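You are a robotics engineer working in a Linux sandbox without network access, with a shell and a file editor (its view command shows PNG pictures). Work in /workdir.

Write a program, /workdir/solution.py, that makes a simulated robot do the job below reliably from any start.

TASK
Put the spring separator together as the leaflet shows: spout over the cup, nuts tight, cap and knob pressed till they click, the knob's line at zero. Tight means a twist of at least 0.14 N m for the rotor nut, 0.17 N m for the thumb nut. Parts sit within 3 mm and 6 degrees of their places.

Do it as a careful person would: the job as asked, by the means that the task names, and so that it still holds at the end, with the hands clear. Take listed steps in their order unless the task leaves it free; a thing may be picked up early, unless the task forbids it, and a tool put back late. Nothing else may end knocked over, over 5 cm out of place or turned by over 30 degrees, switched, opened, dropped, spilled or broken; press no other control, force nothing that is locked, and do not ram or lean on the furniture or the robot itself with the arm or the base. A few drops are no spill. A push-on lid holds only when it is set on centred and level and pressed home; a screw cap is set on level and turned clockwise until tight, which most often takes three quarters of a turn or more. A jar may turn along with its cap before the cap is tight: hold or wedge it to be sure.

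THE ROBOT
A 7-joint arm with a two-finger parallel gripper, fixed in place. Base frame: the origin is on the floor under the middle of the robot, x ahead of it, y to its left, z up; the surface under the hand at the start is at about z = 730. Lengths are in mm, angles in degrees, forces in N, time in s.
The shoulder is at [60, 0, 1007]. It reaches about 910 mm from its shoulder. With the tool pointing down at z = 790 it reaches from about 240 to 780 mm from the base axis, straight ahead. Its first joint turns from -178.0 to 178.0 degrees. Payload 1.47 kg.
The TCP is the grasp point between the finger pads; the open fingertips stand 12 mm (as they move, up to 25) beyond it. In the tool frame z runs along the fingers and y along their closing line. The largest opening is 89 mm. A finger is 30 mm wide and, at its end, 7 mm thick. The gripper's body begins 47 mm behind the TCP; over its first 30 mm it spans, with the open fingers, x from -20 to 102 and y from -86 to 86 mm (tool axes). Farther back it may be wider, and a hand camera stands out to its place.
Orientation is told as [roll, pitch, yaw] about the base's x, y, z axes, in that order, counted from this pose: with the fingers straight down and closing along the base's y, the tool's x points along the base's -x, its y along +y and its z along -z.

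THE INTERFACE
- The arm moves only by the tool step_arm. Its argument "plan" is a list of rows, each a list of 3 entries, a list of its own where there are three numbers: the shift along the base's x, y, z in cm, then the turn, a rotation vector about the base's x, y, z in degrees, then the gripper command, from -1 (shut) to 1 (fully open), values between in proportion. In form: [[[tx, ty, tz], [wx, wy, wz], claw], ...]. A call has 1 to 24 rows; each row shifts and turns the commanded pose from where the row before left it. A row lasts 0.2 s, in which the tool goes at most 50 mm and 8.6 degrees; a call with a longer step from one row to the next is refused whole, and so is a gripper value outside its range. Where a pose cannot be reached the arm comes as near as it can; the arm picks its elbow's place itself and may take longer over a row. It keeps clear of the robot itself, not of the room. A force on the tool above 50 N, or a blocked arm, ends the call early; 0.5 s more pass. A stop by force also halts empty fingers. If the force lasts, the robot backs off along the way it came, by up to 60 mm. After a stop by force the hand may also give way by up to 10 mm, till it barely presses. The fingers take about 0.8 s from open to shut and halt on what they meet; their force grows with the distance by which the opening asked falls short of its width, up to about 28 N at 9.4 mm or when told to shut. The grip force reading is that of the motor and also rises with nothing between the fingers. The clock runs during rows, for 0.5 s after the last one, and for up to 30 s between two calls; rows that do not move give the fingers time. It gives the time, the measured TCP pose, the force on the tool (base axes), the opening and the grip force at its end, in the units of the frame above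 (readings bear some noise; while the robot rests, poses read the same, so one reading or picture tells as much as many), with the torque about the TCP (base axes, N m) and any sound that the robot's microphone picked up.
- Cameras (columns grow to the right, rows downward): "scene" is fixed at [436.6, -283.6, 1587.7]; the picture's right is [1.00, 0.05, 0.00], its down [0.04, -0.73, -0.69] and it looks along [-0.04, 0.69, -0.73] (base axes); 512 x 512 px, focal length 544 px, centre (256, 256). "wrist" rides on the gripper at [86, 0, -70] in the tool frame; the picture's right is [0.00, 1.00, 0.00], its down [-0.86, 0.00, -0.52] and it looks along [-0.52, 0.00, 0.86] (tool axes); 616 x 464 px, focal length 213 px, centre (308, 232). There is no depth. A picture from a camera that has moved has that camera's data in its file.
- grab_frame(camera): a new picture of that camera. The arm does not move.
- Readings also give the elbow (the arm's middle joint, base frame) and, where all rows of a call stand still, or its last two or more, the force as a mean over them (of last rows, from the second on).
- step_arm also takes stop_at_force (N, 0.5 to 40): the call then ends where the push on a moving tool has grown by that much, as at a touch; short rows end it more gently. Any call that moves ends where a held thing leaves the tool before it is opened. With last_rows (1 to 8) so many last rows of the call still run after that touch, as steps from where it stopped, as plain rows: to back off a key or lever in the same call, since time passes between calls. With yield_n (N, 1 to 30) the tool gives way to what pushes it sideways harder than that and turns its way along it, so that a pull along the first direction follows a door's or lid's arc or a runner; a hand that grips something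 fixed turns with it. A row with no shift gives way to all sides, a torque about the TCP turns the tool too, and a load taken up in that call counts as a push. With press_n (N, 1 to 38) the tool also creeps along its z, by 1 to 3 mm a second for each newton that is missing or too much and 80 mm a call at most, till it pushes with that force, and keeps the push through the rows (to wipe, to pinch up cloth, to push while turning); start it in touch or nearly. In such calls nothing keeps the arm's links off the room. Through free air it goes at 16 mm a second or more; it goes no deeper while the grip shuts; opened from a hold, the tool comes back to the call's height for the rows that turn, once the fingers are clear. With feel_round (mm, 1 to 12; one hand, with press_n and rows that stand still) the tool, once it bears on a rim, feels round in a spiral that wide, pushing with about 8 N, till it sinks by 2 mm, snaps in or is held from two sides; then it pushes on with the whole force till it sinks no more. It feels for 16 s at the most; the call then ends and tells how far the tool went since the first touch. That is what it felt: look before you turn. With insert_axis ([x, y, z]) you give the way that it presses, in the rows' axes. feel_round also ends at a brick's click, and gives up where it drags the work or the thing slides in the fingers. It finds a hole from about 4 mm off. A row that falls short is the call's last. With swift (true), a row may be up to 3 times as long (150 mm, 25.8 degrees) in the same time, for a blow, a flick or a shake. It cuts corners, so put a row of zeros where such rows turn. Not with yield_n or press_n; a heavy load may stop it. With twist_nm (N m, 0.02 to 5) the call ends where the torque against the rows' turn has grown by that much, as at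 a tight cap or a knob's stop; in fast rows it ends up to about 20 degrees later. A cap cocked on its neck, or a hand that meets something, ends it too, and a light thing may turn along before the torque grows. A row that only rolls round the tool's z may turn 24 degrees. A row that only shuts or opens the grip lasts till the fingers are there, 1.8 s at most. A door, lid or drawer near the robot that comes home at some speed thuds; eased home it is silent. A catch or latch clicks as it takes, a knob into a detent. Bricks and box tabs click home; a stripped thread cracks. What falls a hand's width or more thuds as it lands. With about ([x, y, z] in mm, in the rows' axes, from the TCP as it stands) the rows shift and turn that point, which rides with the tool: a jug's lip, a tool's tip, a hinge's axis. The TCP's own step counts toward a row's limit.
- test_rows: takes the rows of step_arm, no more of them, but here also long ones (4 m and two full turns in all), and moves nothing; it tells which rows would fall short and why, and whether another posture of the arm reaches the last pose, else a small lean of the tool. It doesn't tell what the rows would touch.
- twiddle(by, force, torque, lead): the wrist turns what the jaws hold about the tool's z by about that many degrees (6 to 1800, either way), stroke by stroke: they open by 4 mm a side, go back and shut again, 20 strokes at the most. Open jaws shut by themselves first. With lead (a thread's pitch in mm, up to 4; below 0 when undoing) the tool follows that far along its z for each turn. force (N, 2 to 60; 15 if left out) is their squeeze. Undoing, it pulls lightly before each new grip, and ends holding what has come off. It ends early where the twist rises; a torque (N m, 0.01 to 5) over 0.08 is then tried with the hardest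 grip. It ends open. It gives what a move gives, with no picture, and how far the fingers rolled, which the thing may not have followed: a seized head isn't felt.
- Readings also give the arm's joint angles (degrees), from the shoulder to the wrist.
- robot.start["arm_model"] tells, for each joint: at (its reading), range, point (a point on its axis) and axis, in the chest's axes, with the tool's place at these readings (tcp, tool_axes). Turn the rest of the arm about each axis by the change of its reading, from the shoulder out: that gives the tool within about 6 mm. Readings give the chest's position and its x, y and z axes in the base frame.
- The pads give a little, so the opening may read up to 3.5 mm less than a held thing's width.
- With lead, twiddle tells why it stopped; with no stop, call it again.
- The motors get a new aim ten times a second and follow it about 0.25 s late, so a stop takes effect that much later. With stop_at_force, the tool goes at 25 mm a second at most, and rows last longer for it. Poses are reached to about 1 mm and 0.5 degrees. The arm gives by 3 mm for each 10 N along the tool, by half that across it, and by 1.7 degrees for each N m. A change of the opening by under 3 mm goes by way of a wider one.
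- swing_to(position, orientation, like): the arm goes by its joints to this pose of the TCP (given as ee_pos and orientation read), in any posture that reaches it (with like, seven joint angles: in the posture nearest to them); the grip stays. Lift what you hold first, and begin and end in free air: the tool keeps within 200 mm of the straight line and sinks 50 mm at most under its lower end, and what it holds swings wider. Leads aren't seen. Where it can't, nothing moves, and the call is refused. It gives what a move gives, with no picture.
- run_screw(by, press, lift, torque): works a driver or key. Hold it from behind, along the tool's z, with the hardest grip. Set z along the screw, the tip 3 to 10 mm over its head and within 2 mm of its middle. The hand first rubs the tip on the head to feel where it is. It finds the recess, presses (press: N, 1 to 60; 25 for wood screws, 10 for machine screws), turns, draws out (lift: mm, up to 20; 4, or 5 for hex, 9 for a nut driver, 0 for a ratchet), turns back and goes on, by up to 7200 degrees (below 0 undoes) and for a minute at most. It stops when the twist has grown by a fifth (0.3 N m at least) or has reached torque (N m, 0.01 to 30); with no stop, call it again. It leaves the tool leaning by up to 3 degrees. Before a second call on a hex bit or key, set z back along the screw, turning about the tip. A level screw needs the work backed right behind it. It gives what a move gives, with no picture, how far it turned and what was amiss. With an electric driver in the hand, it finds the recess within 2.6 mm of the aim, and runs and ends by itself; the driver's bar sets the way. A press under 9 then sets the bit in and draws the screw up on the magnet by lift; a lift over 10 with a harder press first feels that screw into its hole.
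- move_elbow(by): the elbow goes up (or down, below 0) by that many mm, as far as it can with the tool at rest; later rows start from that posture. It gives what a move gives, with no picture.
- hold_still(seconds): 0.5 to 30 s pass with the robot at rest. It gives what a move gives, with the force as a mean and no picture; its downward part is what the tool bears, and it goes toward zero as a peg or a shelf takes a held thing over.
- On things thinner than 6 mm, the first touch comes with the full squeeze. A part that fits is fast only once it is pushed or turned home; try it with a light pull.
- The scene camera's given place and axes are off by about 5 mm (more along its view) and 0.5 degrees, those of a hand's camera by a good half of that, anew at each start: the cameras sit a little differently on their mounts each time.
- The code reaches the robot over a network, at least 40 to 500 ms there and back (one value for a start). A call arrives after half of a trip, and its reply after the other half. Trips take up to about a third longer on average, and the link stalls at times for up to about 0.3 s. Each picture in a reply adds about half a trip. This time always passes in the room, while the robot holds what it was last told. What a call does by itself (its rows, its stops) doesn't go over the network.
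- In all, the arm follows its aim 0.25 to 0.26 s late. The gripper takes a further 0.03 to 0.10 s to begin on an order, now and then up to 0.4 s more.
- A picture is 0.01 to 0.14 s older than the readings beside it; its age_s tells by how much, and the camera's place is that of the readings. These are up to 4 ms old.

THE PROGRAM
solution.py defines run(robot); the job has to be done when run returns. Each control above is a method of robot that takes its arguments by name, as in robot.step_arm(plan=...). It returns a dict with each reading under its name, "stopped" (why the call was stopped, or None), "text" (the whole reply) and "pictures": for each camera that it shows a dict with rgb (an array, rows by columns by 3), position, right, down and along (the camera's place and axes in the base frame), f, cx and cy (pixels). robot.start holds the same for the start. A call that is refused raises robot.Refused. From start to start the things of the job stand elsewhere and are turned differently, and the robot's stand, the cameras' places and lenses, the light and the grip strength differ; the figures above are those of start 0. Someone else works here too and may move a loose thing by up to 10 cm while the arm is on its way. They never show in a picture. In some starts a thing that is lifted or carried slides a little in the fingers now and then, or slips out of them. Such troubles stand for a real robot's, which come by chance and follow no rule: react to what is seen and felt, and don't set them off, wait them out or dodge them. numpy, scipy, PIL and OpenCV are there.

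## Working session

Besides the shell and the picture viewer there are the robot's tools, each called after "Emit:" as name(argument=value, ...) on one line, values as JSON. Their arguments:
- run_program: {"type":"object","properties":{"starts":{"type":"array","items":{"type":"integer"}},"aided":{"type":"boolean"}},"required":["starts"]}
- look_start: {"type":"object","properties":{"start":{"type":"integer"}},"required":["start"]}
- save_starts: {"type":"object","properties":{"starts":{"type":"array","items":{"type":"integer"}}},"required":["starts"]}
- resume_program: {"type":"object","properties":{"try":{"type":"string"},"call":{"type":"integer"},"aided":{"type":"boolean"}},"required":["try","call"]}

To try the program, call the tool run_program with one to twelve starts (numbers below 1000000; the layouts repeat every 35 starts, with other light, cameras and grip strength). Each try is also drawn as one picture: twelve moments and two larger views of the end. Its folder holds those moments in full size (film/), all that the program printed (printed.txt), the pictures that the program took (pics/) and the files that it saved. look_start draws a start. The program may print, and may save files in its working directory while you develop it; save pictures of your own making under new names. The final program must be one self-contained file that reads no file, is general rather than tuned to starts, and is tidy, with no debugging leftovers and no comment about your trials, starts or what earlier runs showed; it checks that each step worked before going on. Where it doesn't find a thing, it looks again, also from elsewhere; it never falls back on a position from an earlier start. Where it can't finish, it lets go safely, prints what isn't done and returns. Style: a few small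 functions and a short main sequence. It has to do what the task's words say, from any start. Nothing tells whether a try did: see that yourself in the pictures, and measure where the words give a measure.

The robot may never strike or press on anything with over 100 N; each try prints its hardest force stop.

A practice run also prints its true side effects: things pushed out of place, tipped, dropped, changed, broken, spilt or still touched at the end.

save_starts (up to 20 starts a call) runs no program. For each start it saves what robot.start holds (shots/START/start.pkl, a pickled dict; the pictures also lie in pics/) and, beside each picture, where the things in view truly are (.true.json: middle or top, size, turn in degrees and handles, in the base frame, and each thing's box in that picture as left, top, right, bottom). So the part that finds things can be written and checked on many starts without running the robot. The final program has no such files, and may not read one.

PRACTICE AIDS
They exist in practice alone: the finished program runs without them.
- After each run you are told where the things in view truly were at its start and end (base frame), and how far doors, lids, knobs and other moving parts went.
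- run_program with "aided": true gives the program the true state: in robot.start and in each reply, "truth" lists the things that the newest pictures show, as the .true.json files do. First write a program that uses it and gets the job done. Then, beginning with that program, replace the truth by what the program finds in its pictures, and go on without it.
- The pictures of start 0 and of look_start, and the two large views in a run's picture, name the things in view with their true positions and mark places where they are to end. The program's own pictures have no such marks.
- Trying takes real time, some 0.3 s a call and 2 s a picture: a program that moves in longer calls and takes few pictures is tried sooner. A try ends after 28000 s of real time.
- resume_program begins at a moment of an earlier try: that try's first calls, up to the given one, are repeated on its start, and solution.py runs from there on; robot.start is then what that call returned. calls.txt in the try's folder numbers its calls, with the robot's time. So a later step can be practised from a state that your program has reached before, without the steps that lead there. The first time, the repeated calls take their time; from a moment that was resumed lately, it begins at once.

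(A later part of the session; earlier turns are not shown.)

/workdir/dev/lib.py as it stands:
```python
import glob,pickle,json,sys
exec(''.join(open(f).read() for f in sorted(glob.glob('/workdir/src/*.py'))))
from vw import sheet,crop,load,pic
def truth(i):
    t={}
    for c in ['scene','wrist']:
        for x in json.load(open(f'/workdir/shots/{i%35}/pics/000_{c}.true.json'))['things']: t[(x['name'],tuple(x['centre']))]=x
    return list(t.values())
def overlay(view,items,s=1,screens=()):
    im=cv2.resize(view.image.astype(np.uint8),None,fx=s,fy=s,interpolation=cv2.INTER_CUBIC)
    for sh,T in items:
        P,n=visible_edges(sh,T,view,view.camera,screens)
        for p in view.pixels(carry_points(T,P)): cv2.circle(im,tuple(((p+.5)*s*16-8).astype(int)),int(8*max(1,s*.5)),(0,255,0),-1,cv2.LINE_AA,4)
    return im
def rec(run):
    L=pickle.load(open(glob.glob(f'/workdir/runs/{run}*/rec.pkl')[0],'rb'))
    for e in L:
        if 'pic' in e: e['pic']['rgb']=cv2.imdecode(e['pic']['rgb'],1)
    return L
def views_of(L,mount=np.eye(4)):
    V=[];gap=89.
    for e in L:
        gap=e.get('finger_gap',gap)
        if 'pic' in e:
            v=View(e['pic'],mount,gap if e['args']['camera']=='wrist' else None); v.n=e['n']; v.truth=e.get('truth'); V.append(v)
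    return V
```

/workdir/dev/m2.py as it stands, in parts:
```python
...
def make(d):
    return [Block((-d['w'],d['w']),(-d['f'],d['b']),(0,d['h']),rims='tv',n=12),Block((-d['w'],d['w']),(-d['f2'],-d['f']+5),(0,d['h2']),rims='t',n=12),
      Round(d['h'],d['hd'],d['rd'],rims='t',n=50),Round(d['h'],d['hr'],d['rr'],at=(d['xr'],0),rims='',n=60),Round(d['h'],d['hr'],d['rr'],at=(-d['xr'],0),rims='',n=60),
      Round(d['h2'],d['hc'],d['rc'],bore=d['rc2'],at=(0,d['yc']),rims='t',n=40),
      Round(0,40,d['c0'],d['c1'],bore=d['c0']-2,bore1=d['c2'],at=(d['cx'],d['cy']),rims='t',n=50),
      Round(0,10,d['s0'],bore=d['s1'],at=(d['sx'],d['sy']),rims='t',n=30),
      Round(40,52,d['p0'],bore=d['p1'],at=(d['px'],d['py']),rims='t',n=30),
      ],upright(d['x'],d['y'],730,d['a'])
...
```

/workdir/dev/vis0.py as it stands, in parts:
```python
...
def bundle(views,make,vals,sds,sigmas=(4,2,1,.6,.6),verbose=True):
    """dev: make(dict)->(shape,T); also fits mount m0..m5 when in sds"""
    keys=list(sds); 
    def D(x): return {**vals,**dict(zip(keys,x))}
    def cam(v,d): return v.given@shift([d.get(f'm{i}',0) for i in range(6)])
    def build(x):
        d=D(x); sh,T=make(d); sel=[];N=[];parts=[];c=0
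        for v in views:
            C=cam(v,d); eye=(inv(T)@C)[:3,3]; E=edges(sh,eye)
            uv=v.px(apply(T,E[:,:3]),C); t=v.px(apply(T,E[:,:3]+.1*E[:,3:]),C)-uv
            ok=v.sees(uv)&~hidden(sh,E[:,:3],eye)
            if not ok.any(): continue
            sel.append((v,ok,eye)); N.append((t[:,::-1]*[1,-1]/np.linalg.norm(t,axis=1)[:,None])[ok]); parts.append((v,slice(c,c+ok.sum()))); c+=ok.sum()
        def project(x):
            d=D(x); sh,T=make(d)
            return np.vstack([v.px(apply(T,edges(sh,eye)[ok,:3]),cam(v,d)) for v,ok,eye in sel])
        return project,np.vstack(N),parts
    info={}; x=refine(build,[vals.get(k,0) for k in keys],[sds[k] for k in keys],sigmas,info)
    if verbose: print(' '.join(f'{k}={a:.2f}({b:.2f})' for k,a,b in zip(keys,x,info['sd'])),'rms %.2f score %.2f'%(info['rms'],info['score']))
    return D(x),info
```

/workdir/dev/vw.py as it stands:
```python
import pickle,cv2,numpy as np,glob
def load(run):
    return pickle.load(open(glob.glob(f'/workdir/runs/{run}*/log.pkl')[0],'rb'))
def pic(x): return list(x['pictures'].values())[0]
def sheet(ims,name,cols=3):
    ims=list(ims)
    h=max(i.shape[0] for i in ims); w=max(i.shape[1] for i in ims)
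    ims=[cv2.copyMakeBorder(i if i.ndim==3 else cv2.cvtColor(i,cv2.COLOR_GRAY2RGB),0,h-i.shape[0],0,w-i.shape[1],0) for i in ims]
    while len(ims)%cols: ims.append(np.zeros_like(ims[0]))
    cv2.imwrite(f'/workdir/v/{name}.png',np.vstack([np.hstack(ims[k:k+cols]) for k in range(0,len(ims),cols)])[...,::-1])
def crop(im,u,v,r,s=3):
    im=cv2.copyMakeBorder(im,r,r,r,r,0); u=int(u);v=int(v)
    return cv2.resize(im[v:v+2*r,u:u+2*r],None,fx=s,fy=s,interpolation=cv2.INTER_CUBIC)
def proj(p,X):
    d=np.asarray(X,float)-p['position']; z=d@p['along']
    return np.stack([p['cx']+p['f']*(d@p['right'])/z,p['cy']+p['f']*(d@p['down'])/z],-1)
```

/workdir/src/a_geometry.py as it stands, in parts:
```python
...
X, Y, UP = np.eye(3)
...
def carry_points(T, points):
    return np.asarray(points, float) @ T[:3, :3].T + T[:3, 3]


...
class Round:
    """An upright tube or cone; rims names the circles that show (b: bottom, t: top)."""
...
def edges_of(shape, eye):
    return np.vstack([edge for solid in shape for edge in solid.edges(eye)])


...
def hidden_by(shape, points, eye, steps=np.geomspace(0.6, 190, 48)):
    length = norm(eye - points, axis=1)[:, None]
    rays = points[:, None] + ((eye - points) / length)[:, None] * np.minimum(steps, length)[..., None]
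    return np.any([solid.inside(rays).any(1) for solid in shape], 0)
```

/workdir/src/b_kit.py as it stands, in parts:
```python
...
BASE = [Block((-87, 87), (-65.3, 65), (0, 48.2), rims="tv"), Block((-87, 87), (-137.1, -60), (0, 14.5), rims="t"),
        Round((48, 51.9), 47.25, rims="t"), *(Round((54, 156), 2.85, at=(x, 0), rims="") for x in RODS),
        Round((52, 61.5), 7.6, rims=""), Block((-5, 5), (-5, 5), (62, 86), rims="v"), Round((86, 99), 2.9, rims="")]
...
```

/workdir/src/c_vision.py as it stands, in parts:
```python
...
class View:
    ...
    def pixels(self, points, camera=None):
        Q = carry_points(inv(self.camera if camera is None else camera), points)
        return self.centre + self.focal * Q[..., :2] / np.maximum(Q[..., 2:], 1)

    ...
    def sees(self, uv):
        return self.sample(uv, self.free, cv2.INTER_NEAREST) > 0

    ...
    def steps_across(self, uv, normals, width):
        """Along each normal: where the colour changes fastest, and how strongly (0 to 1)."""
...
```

```bash
cd /workdir && cat runs/008_start0/printed.txt | tail -20; grep -v picture runs/008_start0/dbg.txt | sed -n '/calib/,$p' | cut -c1-230
```

```text
calib [403.01, 523.27, 730.0] -45.0 0.51 [-2.73, 1.4, 1.79] [-0.03, -0.56, 0.0]
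CHECKPOINT a 26
   #27 15  t61.3 p[529.3, 316.4, 937.0] F[0.28, 0.21, 0.23] M[0.0, 0.02, 0.02] g35.5/0.1 j3=-119 
see knob [-0.44, -0.15] -0.0 0.73 66
   #29 24 {'stop_at_force': 5} t66.9 p[529.6, 317.4, 819.2] F[-0.3, -0.1, 0.3] M[0.01, -0.03, 0.01] g35.5/0.0 j3=-122 
   #30 10 {'stop_at_force': 5} t69.5 p[529.4, 316.9, 779.6] F[0.07, -0.01, -0.26] M[0.02, -0.02, -0.03] g35.5/0.1 j3=-125 
see knob [0.11, 0.14] 0.0 0.63 66
   #32 7 {'stop_at_force': 5} t71.8 p[528.5, 318.0, 756.9] F[-0.1, -0.07, 0.41] M[0.02, -0.01, 0.01] g35.5/0.0 j3=-124 
   #33 1  t72.8 p[528.5, 318.0, 756.9] F[-0.26, -0.19, 0.0] M[-0.02, 0.0, -0.02] g24.4/27.4 j3=-124 
gap 24.4 24.2
off [-0.75, -0.46, 0.5] [0.01, -0.04, -0.2]
in hand [-0.4, 0.01, 0.23] [-0.2, 0.37, 0.0] 0.66 35
   #35 2  t74.0 p[529.7, 317.5, 772.0] F[1.2, -0.2, 0.0] M[0.0, 0.03, 0.0] g24.4/27.8 j3=-123 
   #36 18  t78.2 p[371.7, 406.9, 930.8] F[-0.22, 0.21, -0.37] M[-0.03, 0.01, -0.01] g24.4/27.6 j3=-91 
in hand [-2.66, 0.22, -1.19] [0.15, -0.99, 0.01] 0.68 34
base [0.11, 0.09] 0.12 0.52 368
over [-0.51, 0.95, 158.95]
   #38 24 {'stop_at_force': 5} t83.9 p[371.4, 407.2, 813.0] F[-0.7, -0.3, -0.3] M[-0.01, 0.0, 0.0] g24.4/27.8 j3=-104 
   #39 7 {'stop_at_force': 5} t85.9 p[371.5, 407.1, 788.5] F[-0.13, 0.0, -0.23] M[0.02, 0.0, 0.0] g24.4/27.5 j3=-107 
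in hand [-1.84, 0.13, -1.75] [0.19, 0.23, 0.01] 0.59 33
base [-0.29, -0.06] 0.12 0.54 121
over [-0.34, 1.07, 16.68]
   #41 3 {'stop_at_force': 5} t87.4 p[373.1, 406.6, 785.3] F[-0.02, 0.06, -0.26] M[0.02, 0.0, -0.01] g24.4/27.7 j3=-107 
   #42 16 {'stop_at_force': 4} t91.0 p[372.8, 406.9, 771.3] F[-1.3, 0.4, 0.4] M[0.02, 0.02, 0.0] g24.4/27.9 j3=-109 stopped in row 15: the force on the tool changed by as much as was asked; the commanded pose now lies on the row's
ended False [0.15, 0.26, -0.51]
in hand [-2.82, 0.15, -1.08] [0.06, -0.07, 0.01] 0.43 35
   #44 10 {'stop_at_force': 6} t92.8 p[372.8, 407.0, 771.3] F[-0.2, -0.1, 0.4] M[0.02, -0.02, -0.01] g24.4/28.1 j3=-109 stopped in row 5: the force on the tool changed by as much as was asked; the commanded pose now lies on the ro
press [0.32, 0.39, -0.51]
TRUTH knob [60.01, -104.43, 26.0] [748.0, 765.0] yaw 90 tilt 0
   #46 10 {'stop_at_force': 6} t94.6 p[372.8, 407.1, 771.3] F[-0.1, -0.1, 1.4] M[-0.01, 0.02, 0.02] g24.4/28.1 j3=-109 stopped in row 5: the force on the tool changed by as much as was asked; the commanded pose now lies on the row
press [0.24, 0.46, -0.5]
TRUTH knob [60.01, -104.43, 26.0] [748.0, 765.0] yaw 90 tilt 0
   #48 10 {'stop_at_force': 6} t96.5 p[372.8, 407.1, 771.3] F[-0.6, -0.7, 0.8] M[-0.01, -0.03, 0.03] g24.4/27.8 j3=-109 stopped in row 5: the force on the tool changed by as much as was asked; the commanded pose now lies on the ro
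press [0.32, 0.53, -0.5]
TRUTH knob [60.01, -104.43, 26.0] [748.0, 765.0] yaw 90 tilt 0
   #50 1  t97.7 p[372.7, 407.2, 771.3] F[0.0, -0.08, -0.23] M[-0.02, -0.01, 0.02] g36.3/0.1 j3=-109 
   #51 5  t99.3 p[372.5, 407.0, 800.6] F[0.1, -0.06, 0.04] M[-0.01, 0.0, -0.03] g36.3/0.0 j3=-105 
TRUTH knob [59.31, -103.72, 26.0] [748.0, 765.0] yaw 90 tilt 0
CHECKPOINT knob 52
   #53 18  t103.8 p[393.2, 306.1, 929.2] F[-0.3, -0.01, -0.16] M[0.02, -0.02, -0.02] g66.2/0.0 j3=-84 
see cup [0.4, -0.01] -0.0 0.58 150
   #55 24 {'stop_at_force': 5} t109.5 p[393.6, 305.9, 811.6] F[-0.6, 0.2, 0.0] M[-0.03, 0.0, 0.03] g66.2/0.1 j3=-108 
   #56 4 {'stop_at_force': 5} t110.9 p[393.5, 305.7, 801.8] F[0.05, -0.39, -0.05] M[0.03, 0.02, -0.01] g66.2/0.0 j3=-110 
see cup [0.14, -0.53] -0.0 0.6 154
   #58 8 {'stop_at_force': 5} t113.4 p[393.6, 306.4, 775.5] F[0.24, -0.06, -0.13] M[-0.04, 0.02, 0.04] g66.2/0.0 j3=-115 
   #59 1  t115.1 p[393.6, 306.5, 775.9] F[-0.04, -0.04, 0.12] M[0.02, -0.02, 0.0] g54.2/27.9 j3=-115 
gap 54.2 54
off [0.07, -0.15, -0.32] [0.15, -0.3, -0.24]
in hand [0.17, -0.02, -0.4] [0.07, -0.18, -0.0] 0.62 116
   #61 2  t116.3 p[393.1, 306.0, 789.6] F[0.3, -0.3, 0.3] M[0.03, -0.01, -0.03] g54.2/27.9 j3=-112 
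   #62 19  t120.8 p[329.5, 450.6, 949.9] F[-0.17, 0.34, -0.31] M[0.0, 0.02, 0.0] g54.2/27.6 j3=-102 
in hand [0.05, -0.05, -0.34] [0.16, -0.24, -0.0] 0.7 117
base [0.16, -0.01] -0.33 0.51 361
over [0.34, -0.2, 159.17]
   #64 24 {'stop_at_force': 5} t126.4 p[330.1, 450.8, 830.3] F[-0.4, 0.2, 0.2] M[0.0, 0.03, -0.01] g54.2/27.5 j3=-100 
   #65 7 {'stop_at_force': 5} t128.4 p[330.3, 450.3, 805.1] F[-0.03, -0.35, -0.31] M[-0.02, -0.02, 0.02] g54.2/27.8 j3=-99 
in hand [0.47, 0.05, -0.44] [0.09, 0.08, -0.0] 0.72 117
base [-0.31, 0.06] 0.05 0.5 177
over [0.71, -0.79, 14.8]
   #67 3 {'stop_at_force': 5} t129.9 p[329.0, 450.0, 800.9] F[-0.05, 0.13, -0.22] M[0.02, 0.0, 0.01] g54.2/28.3 j3=-99 
   #68 14 {'stop_at_force': 4} t132.4 p[329.8, 450.4, 794.8] F[1.4, 0.5, -0.6] M[0.02, -0.05, 0.01] g54.2/27.5 j3=-99 stopped in row 9: the force on the tool changed by as much as was asked; the commanded pose now lies on the row'
ended False [0.3, -0.89, 4.32]
in hand [0.71, 0.03, -0.57] [0.09, 0.21, -0.0] 0.74 116
   #70 1  t133.6 p[329.8, 449.2, 794.9] F[0.22, 0.27, 0.15] M[0.01, -0.02, 0.01] g66.5/0.0 j3=-98 
   #71 5  t135.2 p[329.1, 449.0, 825.6] F[-0.44, -0.39, 0.43] M[0.01, 0.0, 0.01] g66.5/0.0 j3=-95 
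TRUTH cup [0.58, -102.11, 36.0] [746.0, 786.0] yaw 150 tilt 0
CHECKPOINT cup 72
   #73 17  t139.5 p[137.6, 444.8, 928.7] F[-0.22, 0.21, -0.38] M[-0.02, 0.02, -0.02] g39.2/0.2 j3=-83 
see spacer [0.58, -0.37] 0.0 0.67 105
   #75 24 {'stop_at_force': 5} t146.3 p[138.0, 445.2, 808.0] F[0.0, 0.4, 0.1] M[-0.01, -0.02, 0.01] g39.2/0.0 j3=-50 
   #76 9 {'stop_at_force': 5} t148.7 p[138.3, 445.3, 773.1] F[0.13, -0.01, -0.22] M[0.02, 0.0, 0.0] g39.2/0.1 j3=-44 
see spacer [-0.35, 0.1] 0.0 0.62 103
   #78 6 {'stop_at_force': 5} t150.8 p[137.6, 444.5, 755.3] F[0.06, 0.13, -0.21] M[0.02, -0.02, 0.03] g39.2/0.0 j3=-41 
   #79 1  t152.0 p[137.6, 444.5, 755.4] F[-0.18, -0.28, 0.27] M[0.0, -0.02, 0.0] g28.3/27.9 j3=-41 
gap 28.3 27.2
off [-0.37, -0.4, 0.3] [-0.08, -0.1, -0.27]
in hand [-0.06, 0.07, -0.21] [-0.26, -2.07, -0.0] 0.57 77
   #81 2  t153.2 p[137.4, 444.9, 769.8] F[-0.1, -0.1, 0.5] M[-0.01, -0.02, -0.01] g28.3/28.0 j3=-44 
   #82 18  t157.4 p[401.8, 522.5, 929.6] F[0.01, 0.13, 0.0] M[0.03, 0.0, -0.02] g28.3/28.0 j3=-48 
in hand [-0.18, 0.12, 0.37] [-0.41, -1.08, 0.0] 0.54 76
base [0.28, -0.06] 0.17 0.48 342
over [1.12, -0.07, 121.93]
   #84 16 {'stop_at_force': 5} t161.5 p[403.9, 522.9, 860.8] F[-0.13, 0.06, 0.04] M[0.05, -0.02, 0.01] g28.3/27.8 j3=-46 
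in hand [-0.85, 0.15, 0.23] [-0.29, -3.59, -0.0] 0.57 76
base [-0.12, 0.02] -0.23 0.49 269
over [-0.88, 0.05, 53.32]
   #86 3 {'stop_at_force': 5} t162.9 p[403.2, 522.9, 857.6] F[0.22, 0.38, 0.1] M[-0.03, 0.01, 0.0] g28.3/28.3 j3=-46 
   #87 24 {'stop_at_force': 4} t168.4 p[402.6, 523.3, 829.1] F[-0.2, 0.6, 1.2] M[-0.01, 0.01, 0.01] g28.3/27.8 j3=-44 
   #88 23 {'stop_at_force': 4} t173.1 p[403.5, 522.5, 808.5] F[0.2, 0.1, 0.8] M[-0.03, -0.02, 0.0] g28.3/27.7 j3=-43 stopped in row 21: the force on the tool changed by as much as was asked; the commanded pose now lies on the row'
ended False [-0.04, 0.05, 1.03]
in hand [-0.17, 0.36, 0.41] [0.34, -0.82, -0.0] 0.41 78
   #90 1  t174.3 p[403.3, 522.7, 808.4] F[0.1, -0.05, -0.09] M[-0.01, 0.01, -0.01] g38.7/0.1 j3=-43 
   #91 5  t176.0 p[402.7, 522.7, 837.7] F[-0.24, -0.26, 0.04] M[0.0, 0.0, 0.01] g38.7/0.1 j3=-44 
TRUTH spacer [0.35, -0.24, 58.0] [783.0, 793.0] yaw -120 tilt 0
CHECKPOINT spacer 92
   #93 17  t180.2 p[236.9, 615.8, 929.6] F[-0.4, 0.08, -0.3] M[-0.03, 0.0, 0.03] g37.0/0.1 j3=-45 
see rotor [-0.01, 0.15] 0.28 0.68 370
   #95 24 {'stop_at_force': 5} t186.0 p[238.2, 614.8, 809.1] F[0.3, -0.1, -0.3] M[0.02, 0.02, -0.01] g37.0/0.1 j3=-43 
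   #96 6 {'stop_at_force': 5} t187.8 p[237.4, 614.9, 789.3] F[-0.1, -0.38, 0.01] M[-0.03, -0.01, -0.03] g37.0/0.1 j3=-42 
see rotor [-0.06, -0.26] -0.2 0.62 299
   #98 6 {'stop_at_force': 5} t190.0 p[237.1, 614.8, 769.1] F[-0.08, -0.59, 0.1] M[-0.01, 0.0, 0.03] g37.0/0.1 j3=-40 
   #99 1  t191.2 p[237.3, 614.9, 769.3] F[-0.22, -0.03, 0.02] M[-0.01, 0.0, -0.01] g24.8/27.9 j3=-40 
gap 24.8 25
off [0.21, 0.17, 0.09] [-0.22, -0.01, -0.12]
in hand [0.31, 0.11, -0.1] [0.15, -0.2, 0.25] 0.6 195
   #101 2  t192.5 p[236.3, 615.2, 783.5] F[0.0, 0.2, -0.3] M[-0.02, 0.0, -0.02] g24.8/28.1 j3=-41 
   #102 18  t196.7 p[403.5, 523.5, 943.2] F[0.14, 0.17, -0.02] M[0.0, -0.01, 0.0] g24.8/27.9 j3=-48 
in hand [0.73, 0.17, 0.07] [0.2, 1.14, 0.13] 0.55 194
base [0.13, 0.19] -0.03 0.35 297
over [-0.21, 0.06, 111.91]
   #104 16 {'stop_at_force': 5} t200.8 p[404.0, 524.0, 874.6] F[0.13, 0.36, -0.77] M[-0.02, 0.04, 0.01] g24.8/28.0 j3=-44 
in hand [0.41, 0.12, -0.32] [0.28, -0.06, 0.23] 0.57 193
base [0.06, -0.09] -0.03 0.48 191
over [-0.97, 0.16, 43.23]
   #106 3 {'stop_at_force': 5} t202.4 p[402.9, 523.1, 871.6] F[0.11, -0.01, -0.55] M[-0.01, -0.02, -0.01] g24.8/28.3 j3=-44 
   #107 24 {'stop_at_force': 4} t207.8 p[402.8, 523.6, 842.9] F[0.5, 0.5, -0.7] M[-0.01, -0.02, -0.01] g24.8/28.1 j3=-44 
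   #108 15 {'stop_at_force': 4} t210.9 p[403.3, 523.3, 832.3] F[0.0, 0.7, 0.1] M[0.0, 0.04, 0.01] g24.8/27.8 j3=-43 stopped in row 13: the force on the tool changed by as much as was asked; the commanded pose now lies on the row's
ended False [0.28, 0.08, 1.08]
in hand [0.45, 0.22, -0.44] [0.27, -0.14, 0.09] 0.6 191
   #110 1  t212.2 p[402.6, 522.8, 832.3] F[0.06, -0.1, 0.22] M[0.0, -0.01, -0.01] g36.9/0.0 j3=-43 
   #111 5  t213.8 p[402.3, 523.5, 862.3] F[0.06, -0.05, 0.0] M[-0.01, 0.01, 0.04] g36.9/0.1 j3=-44 
TRUTH rotor [0.15, -0.34, 76.0] [793.0, 819.0] yaw -90 tilt 0
CHECKPOINT rotor 112
   #113 16  t217.8 p[32.0, 561.5, 928.8] F[-0.18, -0.01, 0.02] M[0.01, 0.0, 0.02] g36.1/0.1 j3=-47 
see rotor nut [-0.22, -0.11] 0.0 0.6 84
   #115 24 {'stop_at_force': 5} t223.5 p[31.6, 562.1, 810.7] F[-0.1, 0.1, 0.0] M[0.02, 0.0, 0.0] g36.1/0.0 j3=-42 
   #116 7 {'stop_at_force': 5} t225.5 p[32.2, 561.5, 786.5] F[-0.12, 0.17, 0.18] M[0.01, -0.04, 0.0] g36.1/0.0 j3=-40 
see rotor nut [0.04, 0.28] -0.0 0.59 84
   #118 7 {'stop_at_force': 5} t227.7 p[30.5, 561.1, 762.0] F[0.11, 0.14, -0.22] M[0.02, 0.02, -0.03] g36.1/0.1 j3=-37 
   #119 1  t229.0 p[30.6, 561.1, 762.1] F[-0.09, 0.05, 0.22] M[0.0, 0.04, 0.02] g22.9/27.5 j3=-37 
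gap 22.9 23.8
off [-0.73, -0.62, 0.62] [-0.1, -0.12, -0.1]
in hand [0.36, 0.06, 0.29] [0.13, 0.54, -0.0] 0.69 50
   #121 2  t230.2 p[30.7, 560.8, 775.8] F[0.6, -0.3, -1.0] M[0.04, 0.0, 0.0] g22.9/28.1 j3=-38 
   #122 19  t234.6 p[403.0, 523.3, 936.9] F[0.34, -0.13, -0.62] M[0.02, 0.0, 0.01] g22.9/27.6 j3=-47 
in hand [0.13, 0.24, 0.5] [-0.14, 0.43, -0.0] 0.72 49
base [-0.27, -0.28] 0.27 0.49 311
over [-0.25, -0.55, 86.69]
   #124 16 {'stop_at_force': 5} t238.7 p[402.8, 522.9, 867.3] F[0.47, 0.43, -0.49] M[0.0, 0.0, -0.02] g22.9/28.1 j3=-46 
in hand [0.07, -0.08, 0.26] [0.52, -0.18, 0.0] 0.74 50
base [0.15, 0.23] -0.02 0.53 259
over [-0.07, -0.69, 17.54]
   #126 3 {'stop_at_force': 5} t240.2 p[402.9, 522.2, 864.3] F[-0.34, -0.04, -1.01] M[0.0, 0.03, 0.02] g22.9/27.8 j3=-46 
   #127 17 {'stop_at_force': 4} t242.3 p[402.9, 522.6, 857.5] F[0.2, 0.1, 0.3] M[0.0, 0.01, -0.02] g22.9/27.7 j3=-45 stopped in row 7: the force on the tool changed by as much as was asked; the commanded pose now lies on the row's
ended False [-0.0, -0.01, 7.64]
in hand [0.42, 0.02, -0.04] [0.18, -0.14, -0.0] 0.75 50
CHECKPOINT nut 128
   #129 twiddle {'by': 720, 'force': 15, 'torque': 0.22, 'lead': 1.0} t282.0 p[403.2, 522.7, 855.4] F[0.01, -0.1, -0.06] M[0.03, 0.01, -0.01] g35.2/0.1 j3=-29 fingers rolled: 720.0 | strokes: 5
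TRUTH rotor nut [0.28, -0.3, 104.0] [823.0, 845.0] yaw -120 tilt 0
   #131 twiddle {'by': 720, 'force': 15, 'torque': 0.22, 'lead': 1.0} t329.9 p[403.4, 523.3, 853.3] F[0.02, -0.13, 0.07] M[0.01, 0.0, 0.0] g35.2/0.1 j3=-16 fingers rolled: 720.0 | strokes: 5
TRUTH rotor nut [0.28, -0.3, 102.0] [821.0, 843.0] yaw -121 tilt 0
   #133 twiddle {'by': 720, 'force': 15, 'torque': 0.22, 'lead': 1.0} t384.8 p[403.0, 523.4, 851.4] F[-0.05, 0.03, 0.12] M[-0.01, 0.0, -0.01] g35.2/0.0 j3=-1 fingers rolled: 673.0 | strokes: 6 | stopped: the twist at the wrist ros
TRUTH rotor nut [0.28, -0.3, 100.0] [819.0, 841.0] yaw -120 tilt 0
real 350.37 cpu 8.61
```

```bash
cd /workdir/dev && python3 - <<'EOF'
from lib import *
L=rec('008')
for e in L:
    if 'joint angles' in e and e['n']<42: print(e['n'],e['time_s'],len(e['args']['plan']),np.round(e['joint angles']).astype(int).tolist(),np.round(e['elbow']).astype(int).tolist())
print(L[132]['text']); print(L[41]['text'][-420:])
s=pickle.load(open('../runs/008_start0/state_a.pkl','rb'))
V={v.n:v for v in views_of(L,s['mount'])}
sheet([crop(V[n].image.astype(np.uint8),308,275,75,3) for n in (34,37,40,43,52,69,72,92,112,134)],'a',4)
EOF
```

```text
1 6.9 24 [62, 0, -6, 114, 2, 50, -6] [89, 45, 1300]
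2 8.1 3 [62, 0, -5, 114, 0, 50, 0] [88, 43, 1299]
3 9.5 4 [61, 1, -5, 118, 0, 44, 0] [92, 51, 1300]
5 16.7 24 [53, 24, 4, 82, -1, 74, -129] [159, 140, 1250]
6 17.9 3 [55, 25, 2, 82, -1, 74, -134] [156, 144, 1250]
7 19.3 4 [54, 26, 3, 87, -1, 66, -134] [161, 146, 1248]
9 23.2 15 [65, 27, -10, 87, 5, 67, -48] [144, 156, 1246]
11 27.0 15 [76, 28, -25, 87, 12, 68, 37] [125, 171, 1243]
13 30.8 15 [87, 32, -40, 87, 21, 69, 122] [102, 186, 1236]
15 36.4 24 [100, -36, -37, 153, -33, 46, 31] [113, -135, 1265]
16 37.6 3 [100, -40, -37, 155, -34, 46, 26] [116, -151, 1257]
18 41.5 15 [133, 2, -44, 126, 2, 37, -2] [57, 60, 1297]
20 45.3 15 [105, 40, -40, 80, 30, 54, -16] [34, 220, 1205]
22 50.9 24 [82, 30, -56, 102, 35, 48, -22] [126, 163, 1249]
23 52.1 3 [81, 29, -57, 103, 34, 48, -22] [131, 162, 1248]
25 56.0 15 [157, 36, -132, 149, 39, 46, -29] [-56, 90, 1266]
27 61.3 15 [166, -33, -119, 95, -31, 70, 10] [249, 1, 1239]
29 66.9 24 [167, -46, -122, 101, -45, 59, 18] [292, -10, 1193]
30 69.5 10 [168, -49, -125, 102, -49, 56, 20] [307, -6, 1174]
32 71.8 7 [168, -53, -124, 102, -53, 56, 22] [316, -10, 1157]
33 72.8 1 [168, -53, -124, 102, -53, 56, 22] [316, -10, 1157]
35 74.0 2 [167, -52, -123, 102, -52, 57, 22] [312, -15, 1165]
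36 78.2 18 [164, -48, -91, 107, -50, 78, -48] [287, -11, 1202]
38 83.9 24 [169, -55, -104, 113, -60, 66, -44] [312, 4, 1168]
39 85.9 7 [170, -56, -107, 114, -63, 64, -43] [320, 6, 1158]
41 87.4 3 [170, -57, -107, 114, -63, 63, -43] [320, 4, 1153]
time_s: 384.8
ee_pos: [403.0, 523.4, 851.4]
orientation: [-0.2, -0.9, 135.7]
contact_force: [-0.3, 0.3, -0.1]
mean force: [-0.05, 0.03, 0.12]
wrist_torque: [-0.01, 0.0, -0.01]
finger_gap: 35.2
grasp_force: 0.0
joint angles: [57.1, 36.4, -0.7, 85.4, 1.5, 57.9, 100.0]
elbow: [179.5, 183.8, 1213.2]
chest position: [-0.0, 0.1, 1007.0]
chest axes: [[1.0, 0.0, 0.0], [0.0, 1.0, 0.0], [0.0, 0.0, 1.0]]
fingers rolled: 673.0
strokes: 6
stopped: the twist at the wrist rose to the torque asked for
4
grasp_force: 27.9
joint angles: [171.0, -58.1, -108.9, 113.4, -64.6, 62.3, -42.3]
elbow: [322.1, 9.2, 1147.0]
joints allow a turn about the tool's z of: [220.0, -130.0]
chest position: [-0.0, 0.1, 1007.0]
chest axes: [[1.0, 0.0, 0.0], [0.0, 1.0, 0.0], [0.0, 0.0, 1.0]]
stopped in row 15: the force on the tool changed by as much as was asked; the commanded pose now lies on the row's line, as far along as the tool got
```

View /workdir/v/a.png

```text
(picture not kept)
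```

```bash
cd /workdir
cat > dev/tune.py <<'EOF'
from lib import *
def tune(make,p0,inst,blurs=(2,1,.7,.6),prior=3.,verbose=True):
    """make(params dict)->shape ; inst: list of (T,view,screens). Gauss-Newton on params with poses fixed."""
    names=list(p0); x=np.array([p0[k] for k in names],float); x0=x.copy()
    def pts(x,T,v):
        sh=make(dict(zip(names,x))); return sh,edges_of(sh,(inv(T)@v.camera)[:3,3])
    for blur in blurs:
        J=[];PL=[];ST=[]
        for T,v,scr in inst:
            sh,E=pts(x,T,v); ok=v.sees(v.pixels(carry_points(T,E[:,:3])))
            for o,U in [(sh,T),*scr]: ok&=~hidden_by(o,carry_points(inv(U)@T,E[:,:3]),(inv(U)@v.camera)[:3,3])
            if ok.sum()<3: continue
            uv=v.pixels(carry_points(T,E[ok,:3])); ah=v.pixels(carry_points(T,E[ok,:3]+.1*E[ok,3:])); n=(ah-uv)[:,::-1]*[1,-1]; n/=norm(n,axis=1)[:,None]
            cols=[]
            for k in range(len(x)):
                for d in (1e-3,-1e-3):
                    y=x.copy(); y[k]+=d; E2=pts(y,T,v)[1]
                    if len(E2)==len(E): break
                cols.append(((v.pixels(carry_points(T,E2[ok,:3]))-uv)*n).sum(1)/d)
            pl,st=v.steps_across(uv,n,np.ceil(2+2*blur)); J.append(np.array(cols).T); PL.append(pl); ST.append(st)
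        J,PL,ST=map(np.vstack,(J,PL,ST)); s=np.zeros(len(x))
        for _ in range(15):
            m=ST*np.exp(-.5*((PL-(J@s)[:,None])/blur)**2); t=m.sum(1); w=t/(t+.25)/blur**2; tg=(m*PL).sum(1)/(t+1e-9)
            H=J.T@(J*w[:,None])+np.eye(len(x))/prior**2; s=np.linalg.solve(H,J.T@(w*tg)-(x-x0)/prior**2)
        x+=s
    if verbose: print(' '.join(f'{k}={a:.2f}±{b:.2f}' for k,a,b in zip(names,x,np.sqrt(np.diag(inv(H))))),'score %.2f'%m.max(1).mean(),len(m))
    return dict(zip(names,x))
EOF
cd dev && python3 - <<'EOF'
from tune import *
L=rec('008'); s=pickle.load(open('../runs/008_start0/state_a.pkl','rb'))
V={v.n:v for v in views_of(L,s['mount'])}; B=s['base']
inst=[(B,V[n],[(BASE,B)]) for n in (4,8,10,12,14,17,26,37,40,43,52)]
tune(lambda p:[Round((16,p['z']),p['R'],p['r'],at=(p['x'],p['y']),rims='t')],dict(x=0,y=-104,z=22,R=29.5,r=26),inst)
ims=[overlay(V[n],[([Round((16,22),29.5,26,at=(0,-104))],B),([Round((16,26),3,at=(60,-104))],B)],2)[150:750,316:916] for n in (10,40,52)]
sheet(ims,'a',3)
EOF
```

```text
x=-0.16±0.03 y=-102.28±0.03 z=19.62±0.08 R=27.70±0.03 r=24.53±0.03 score 0.45 1208
```

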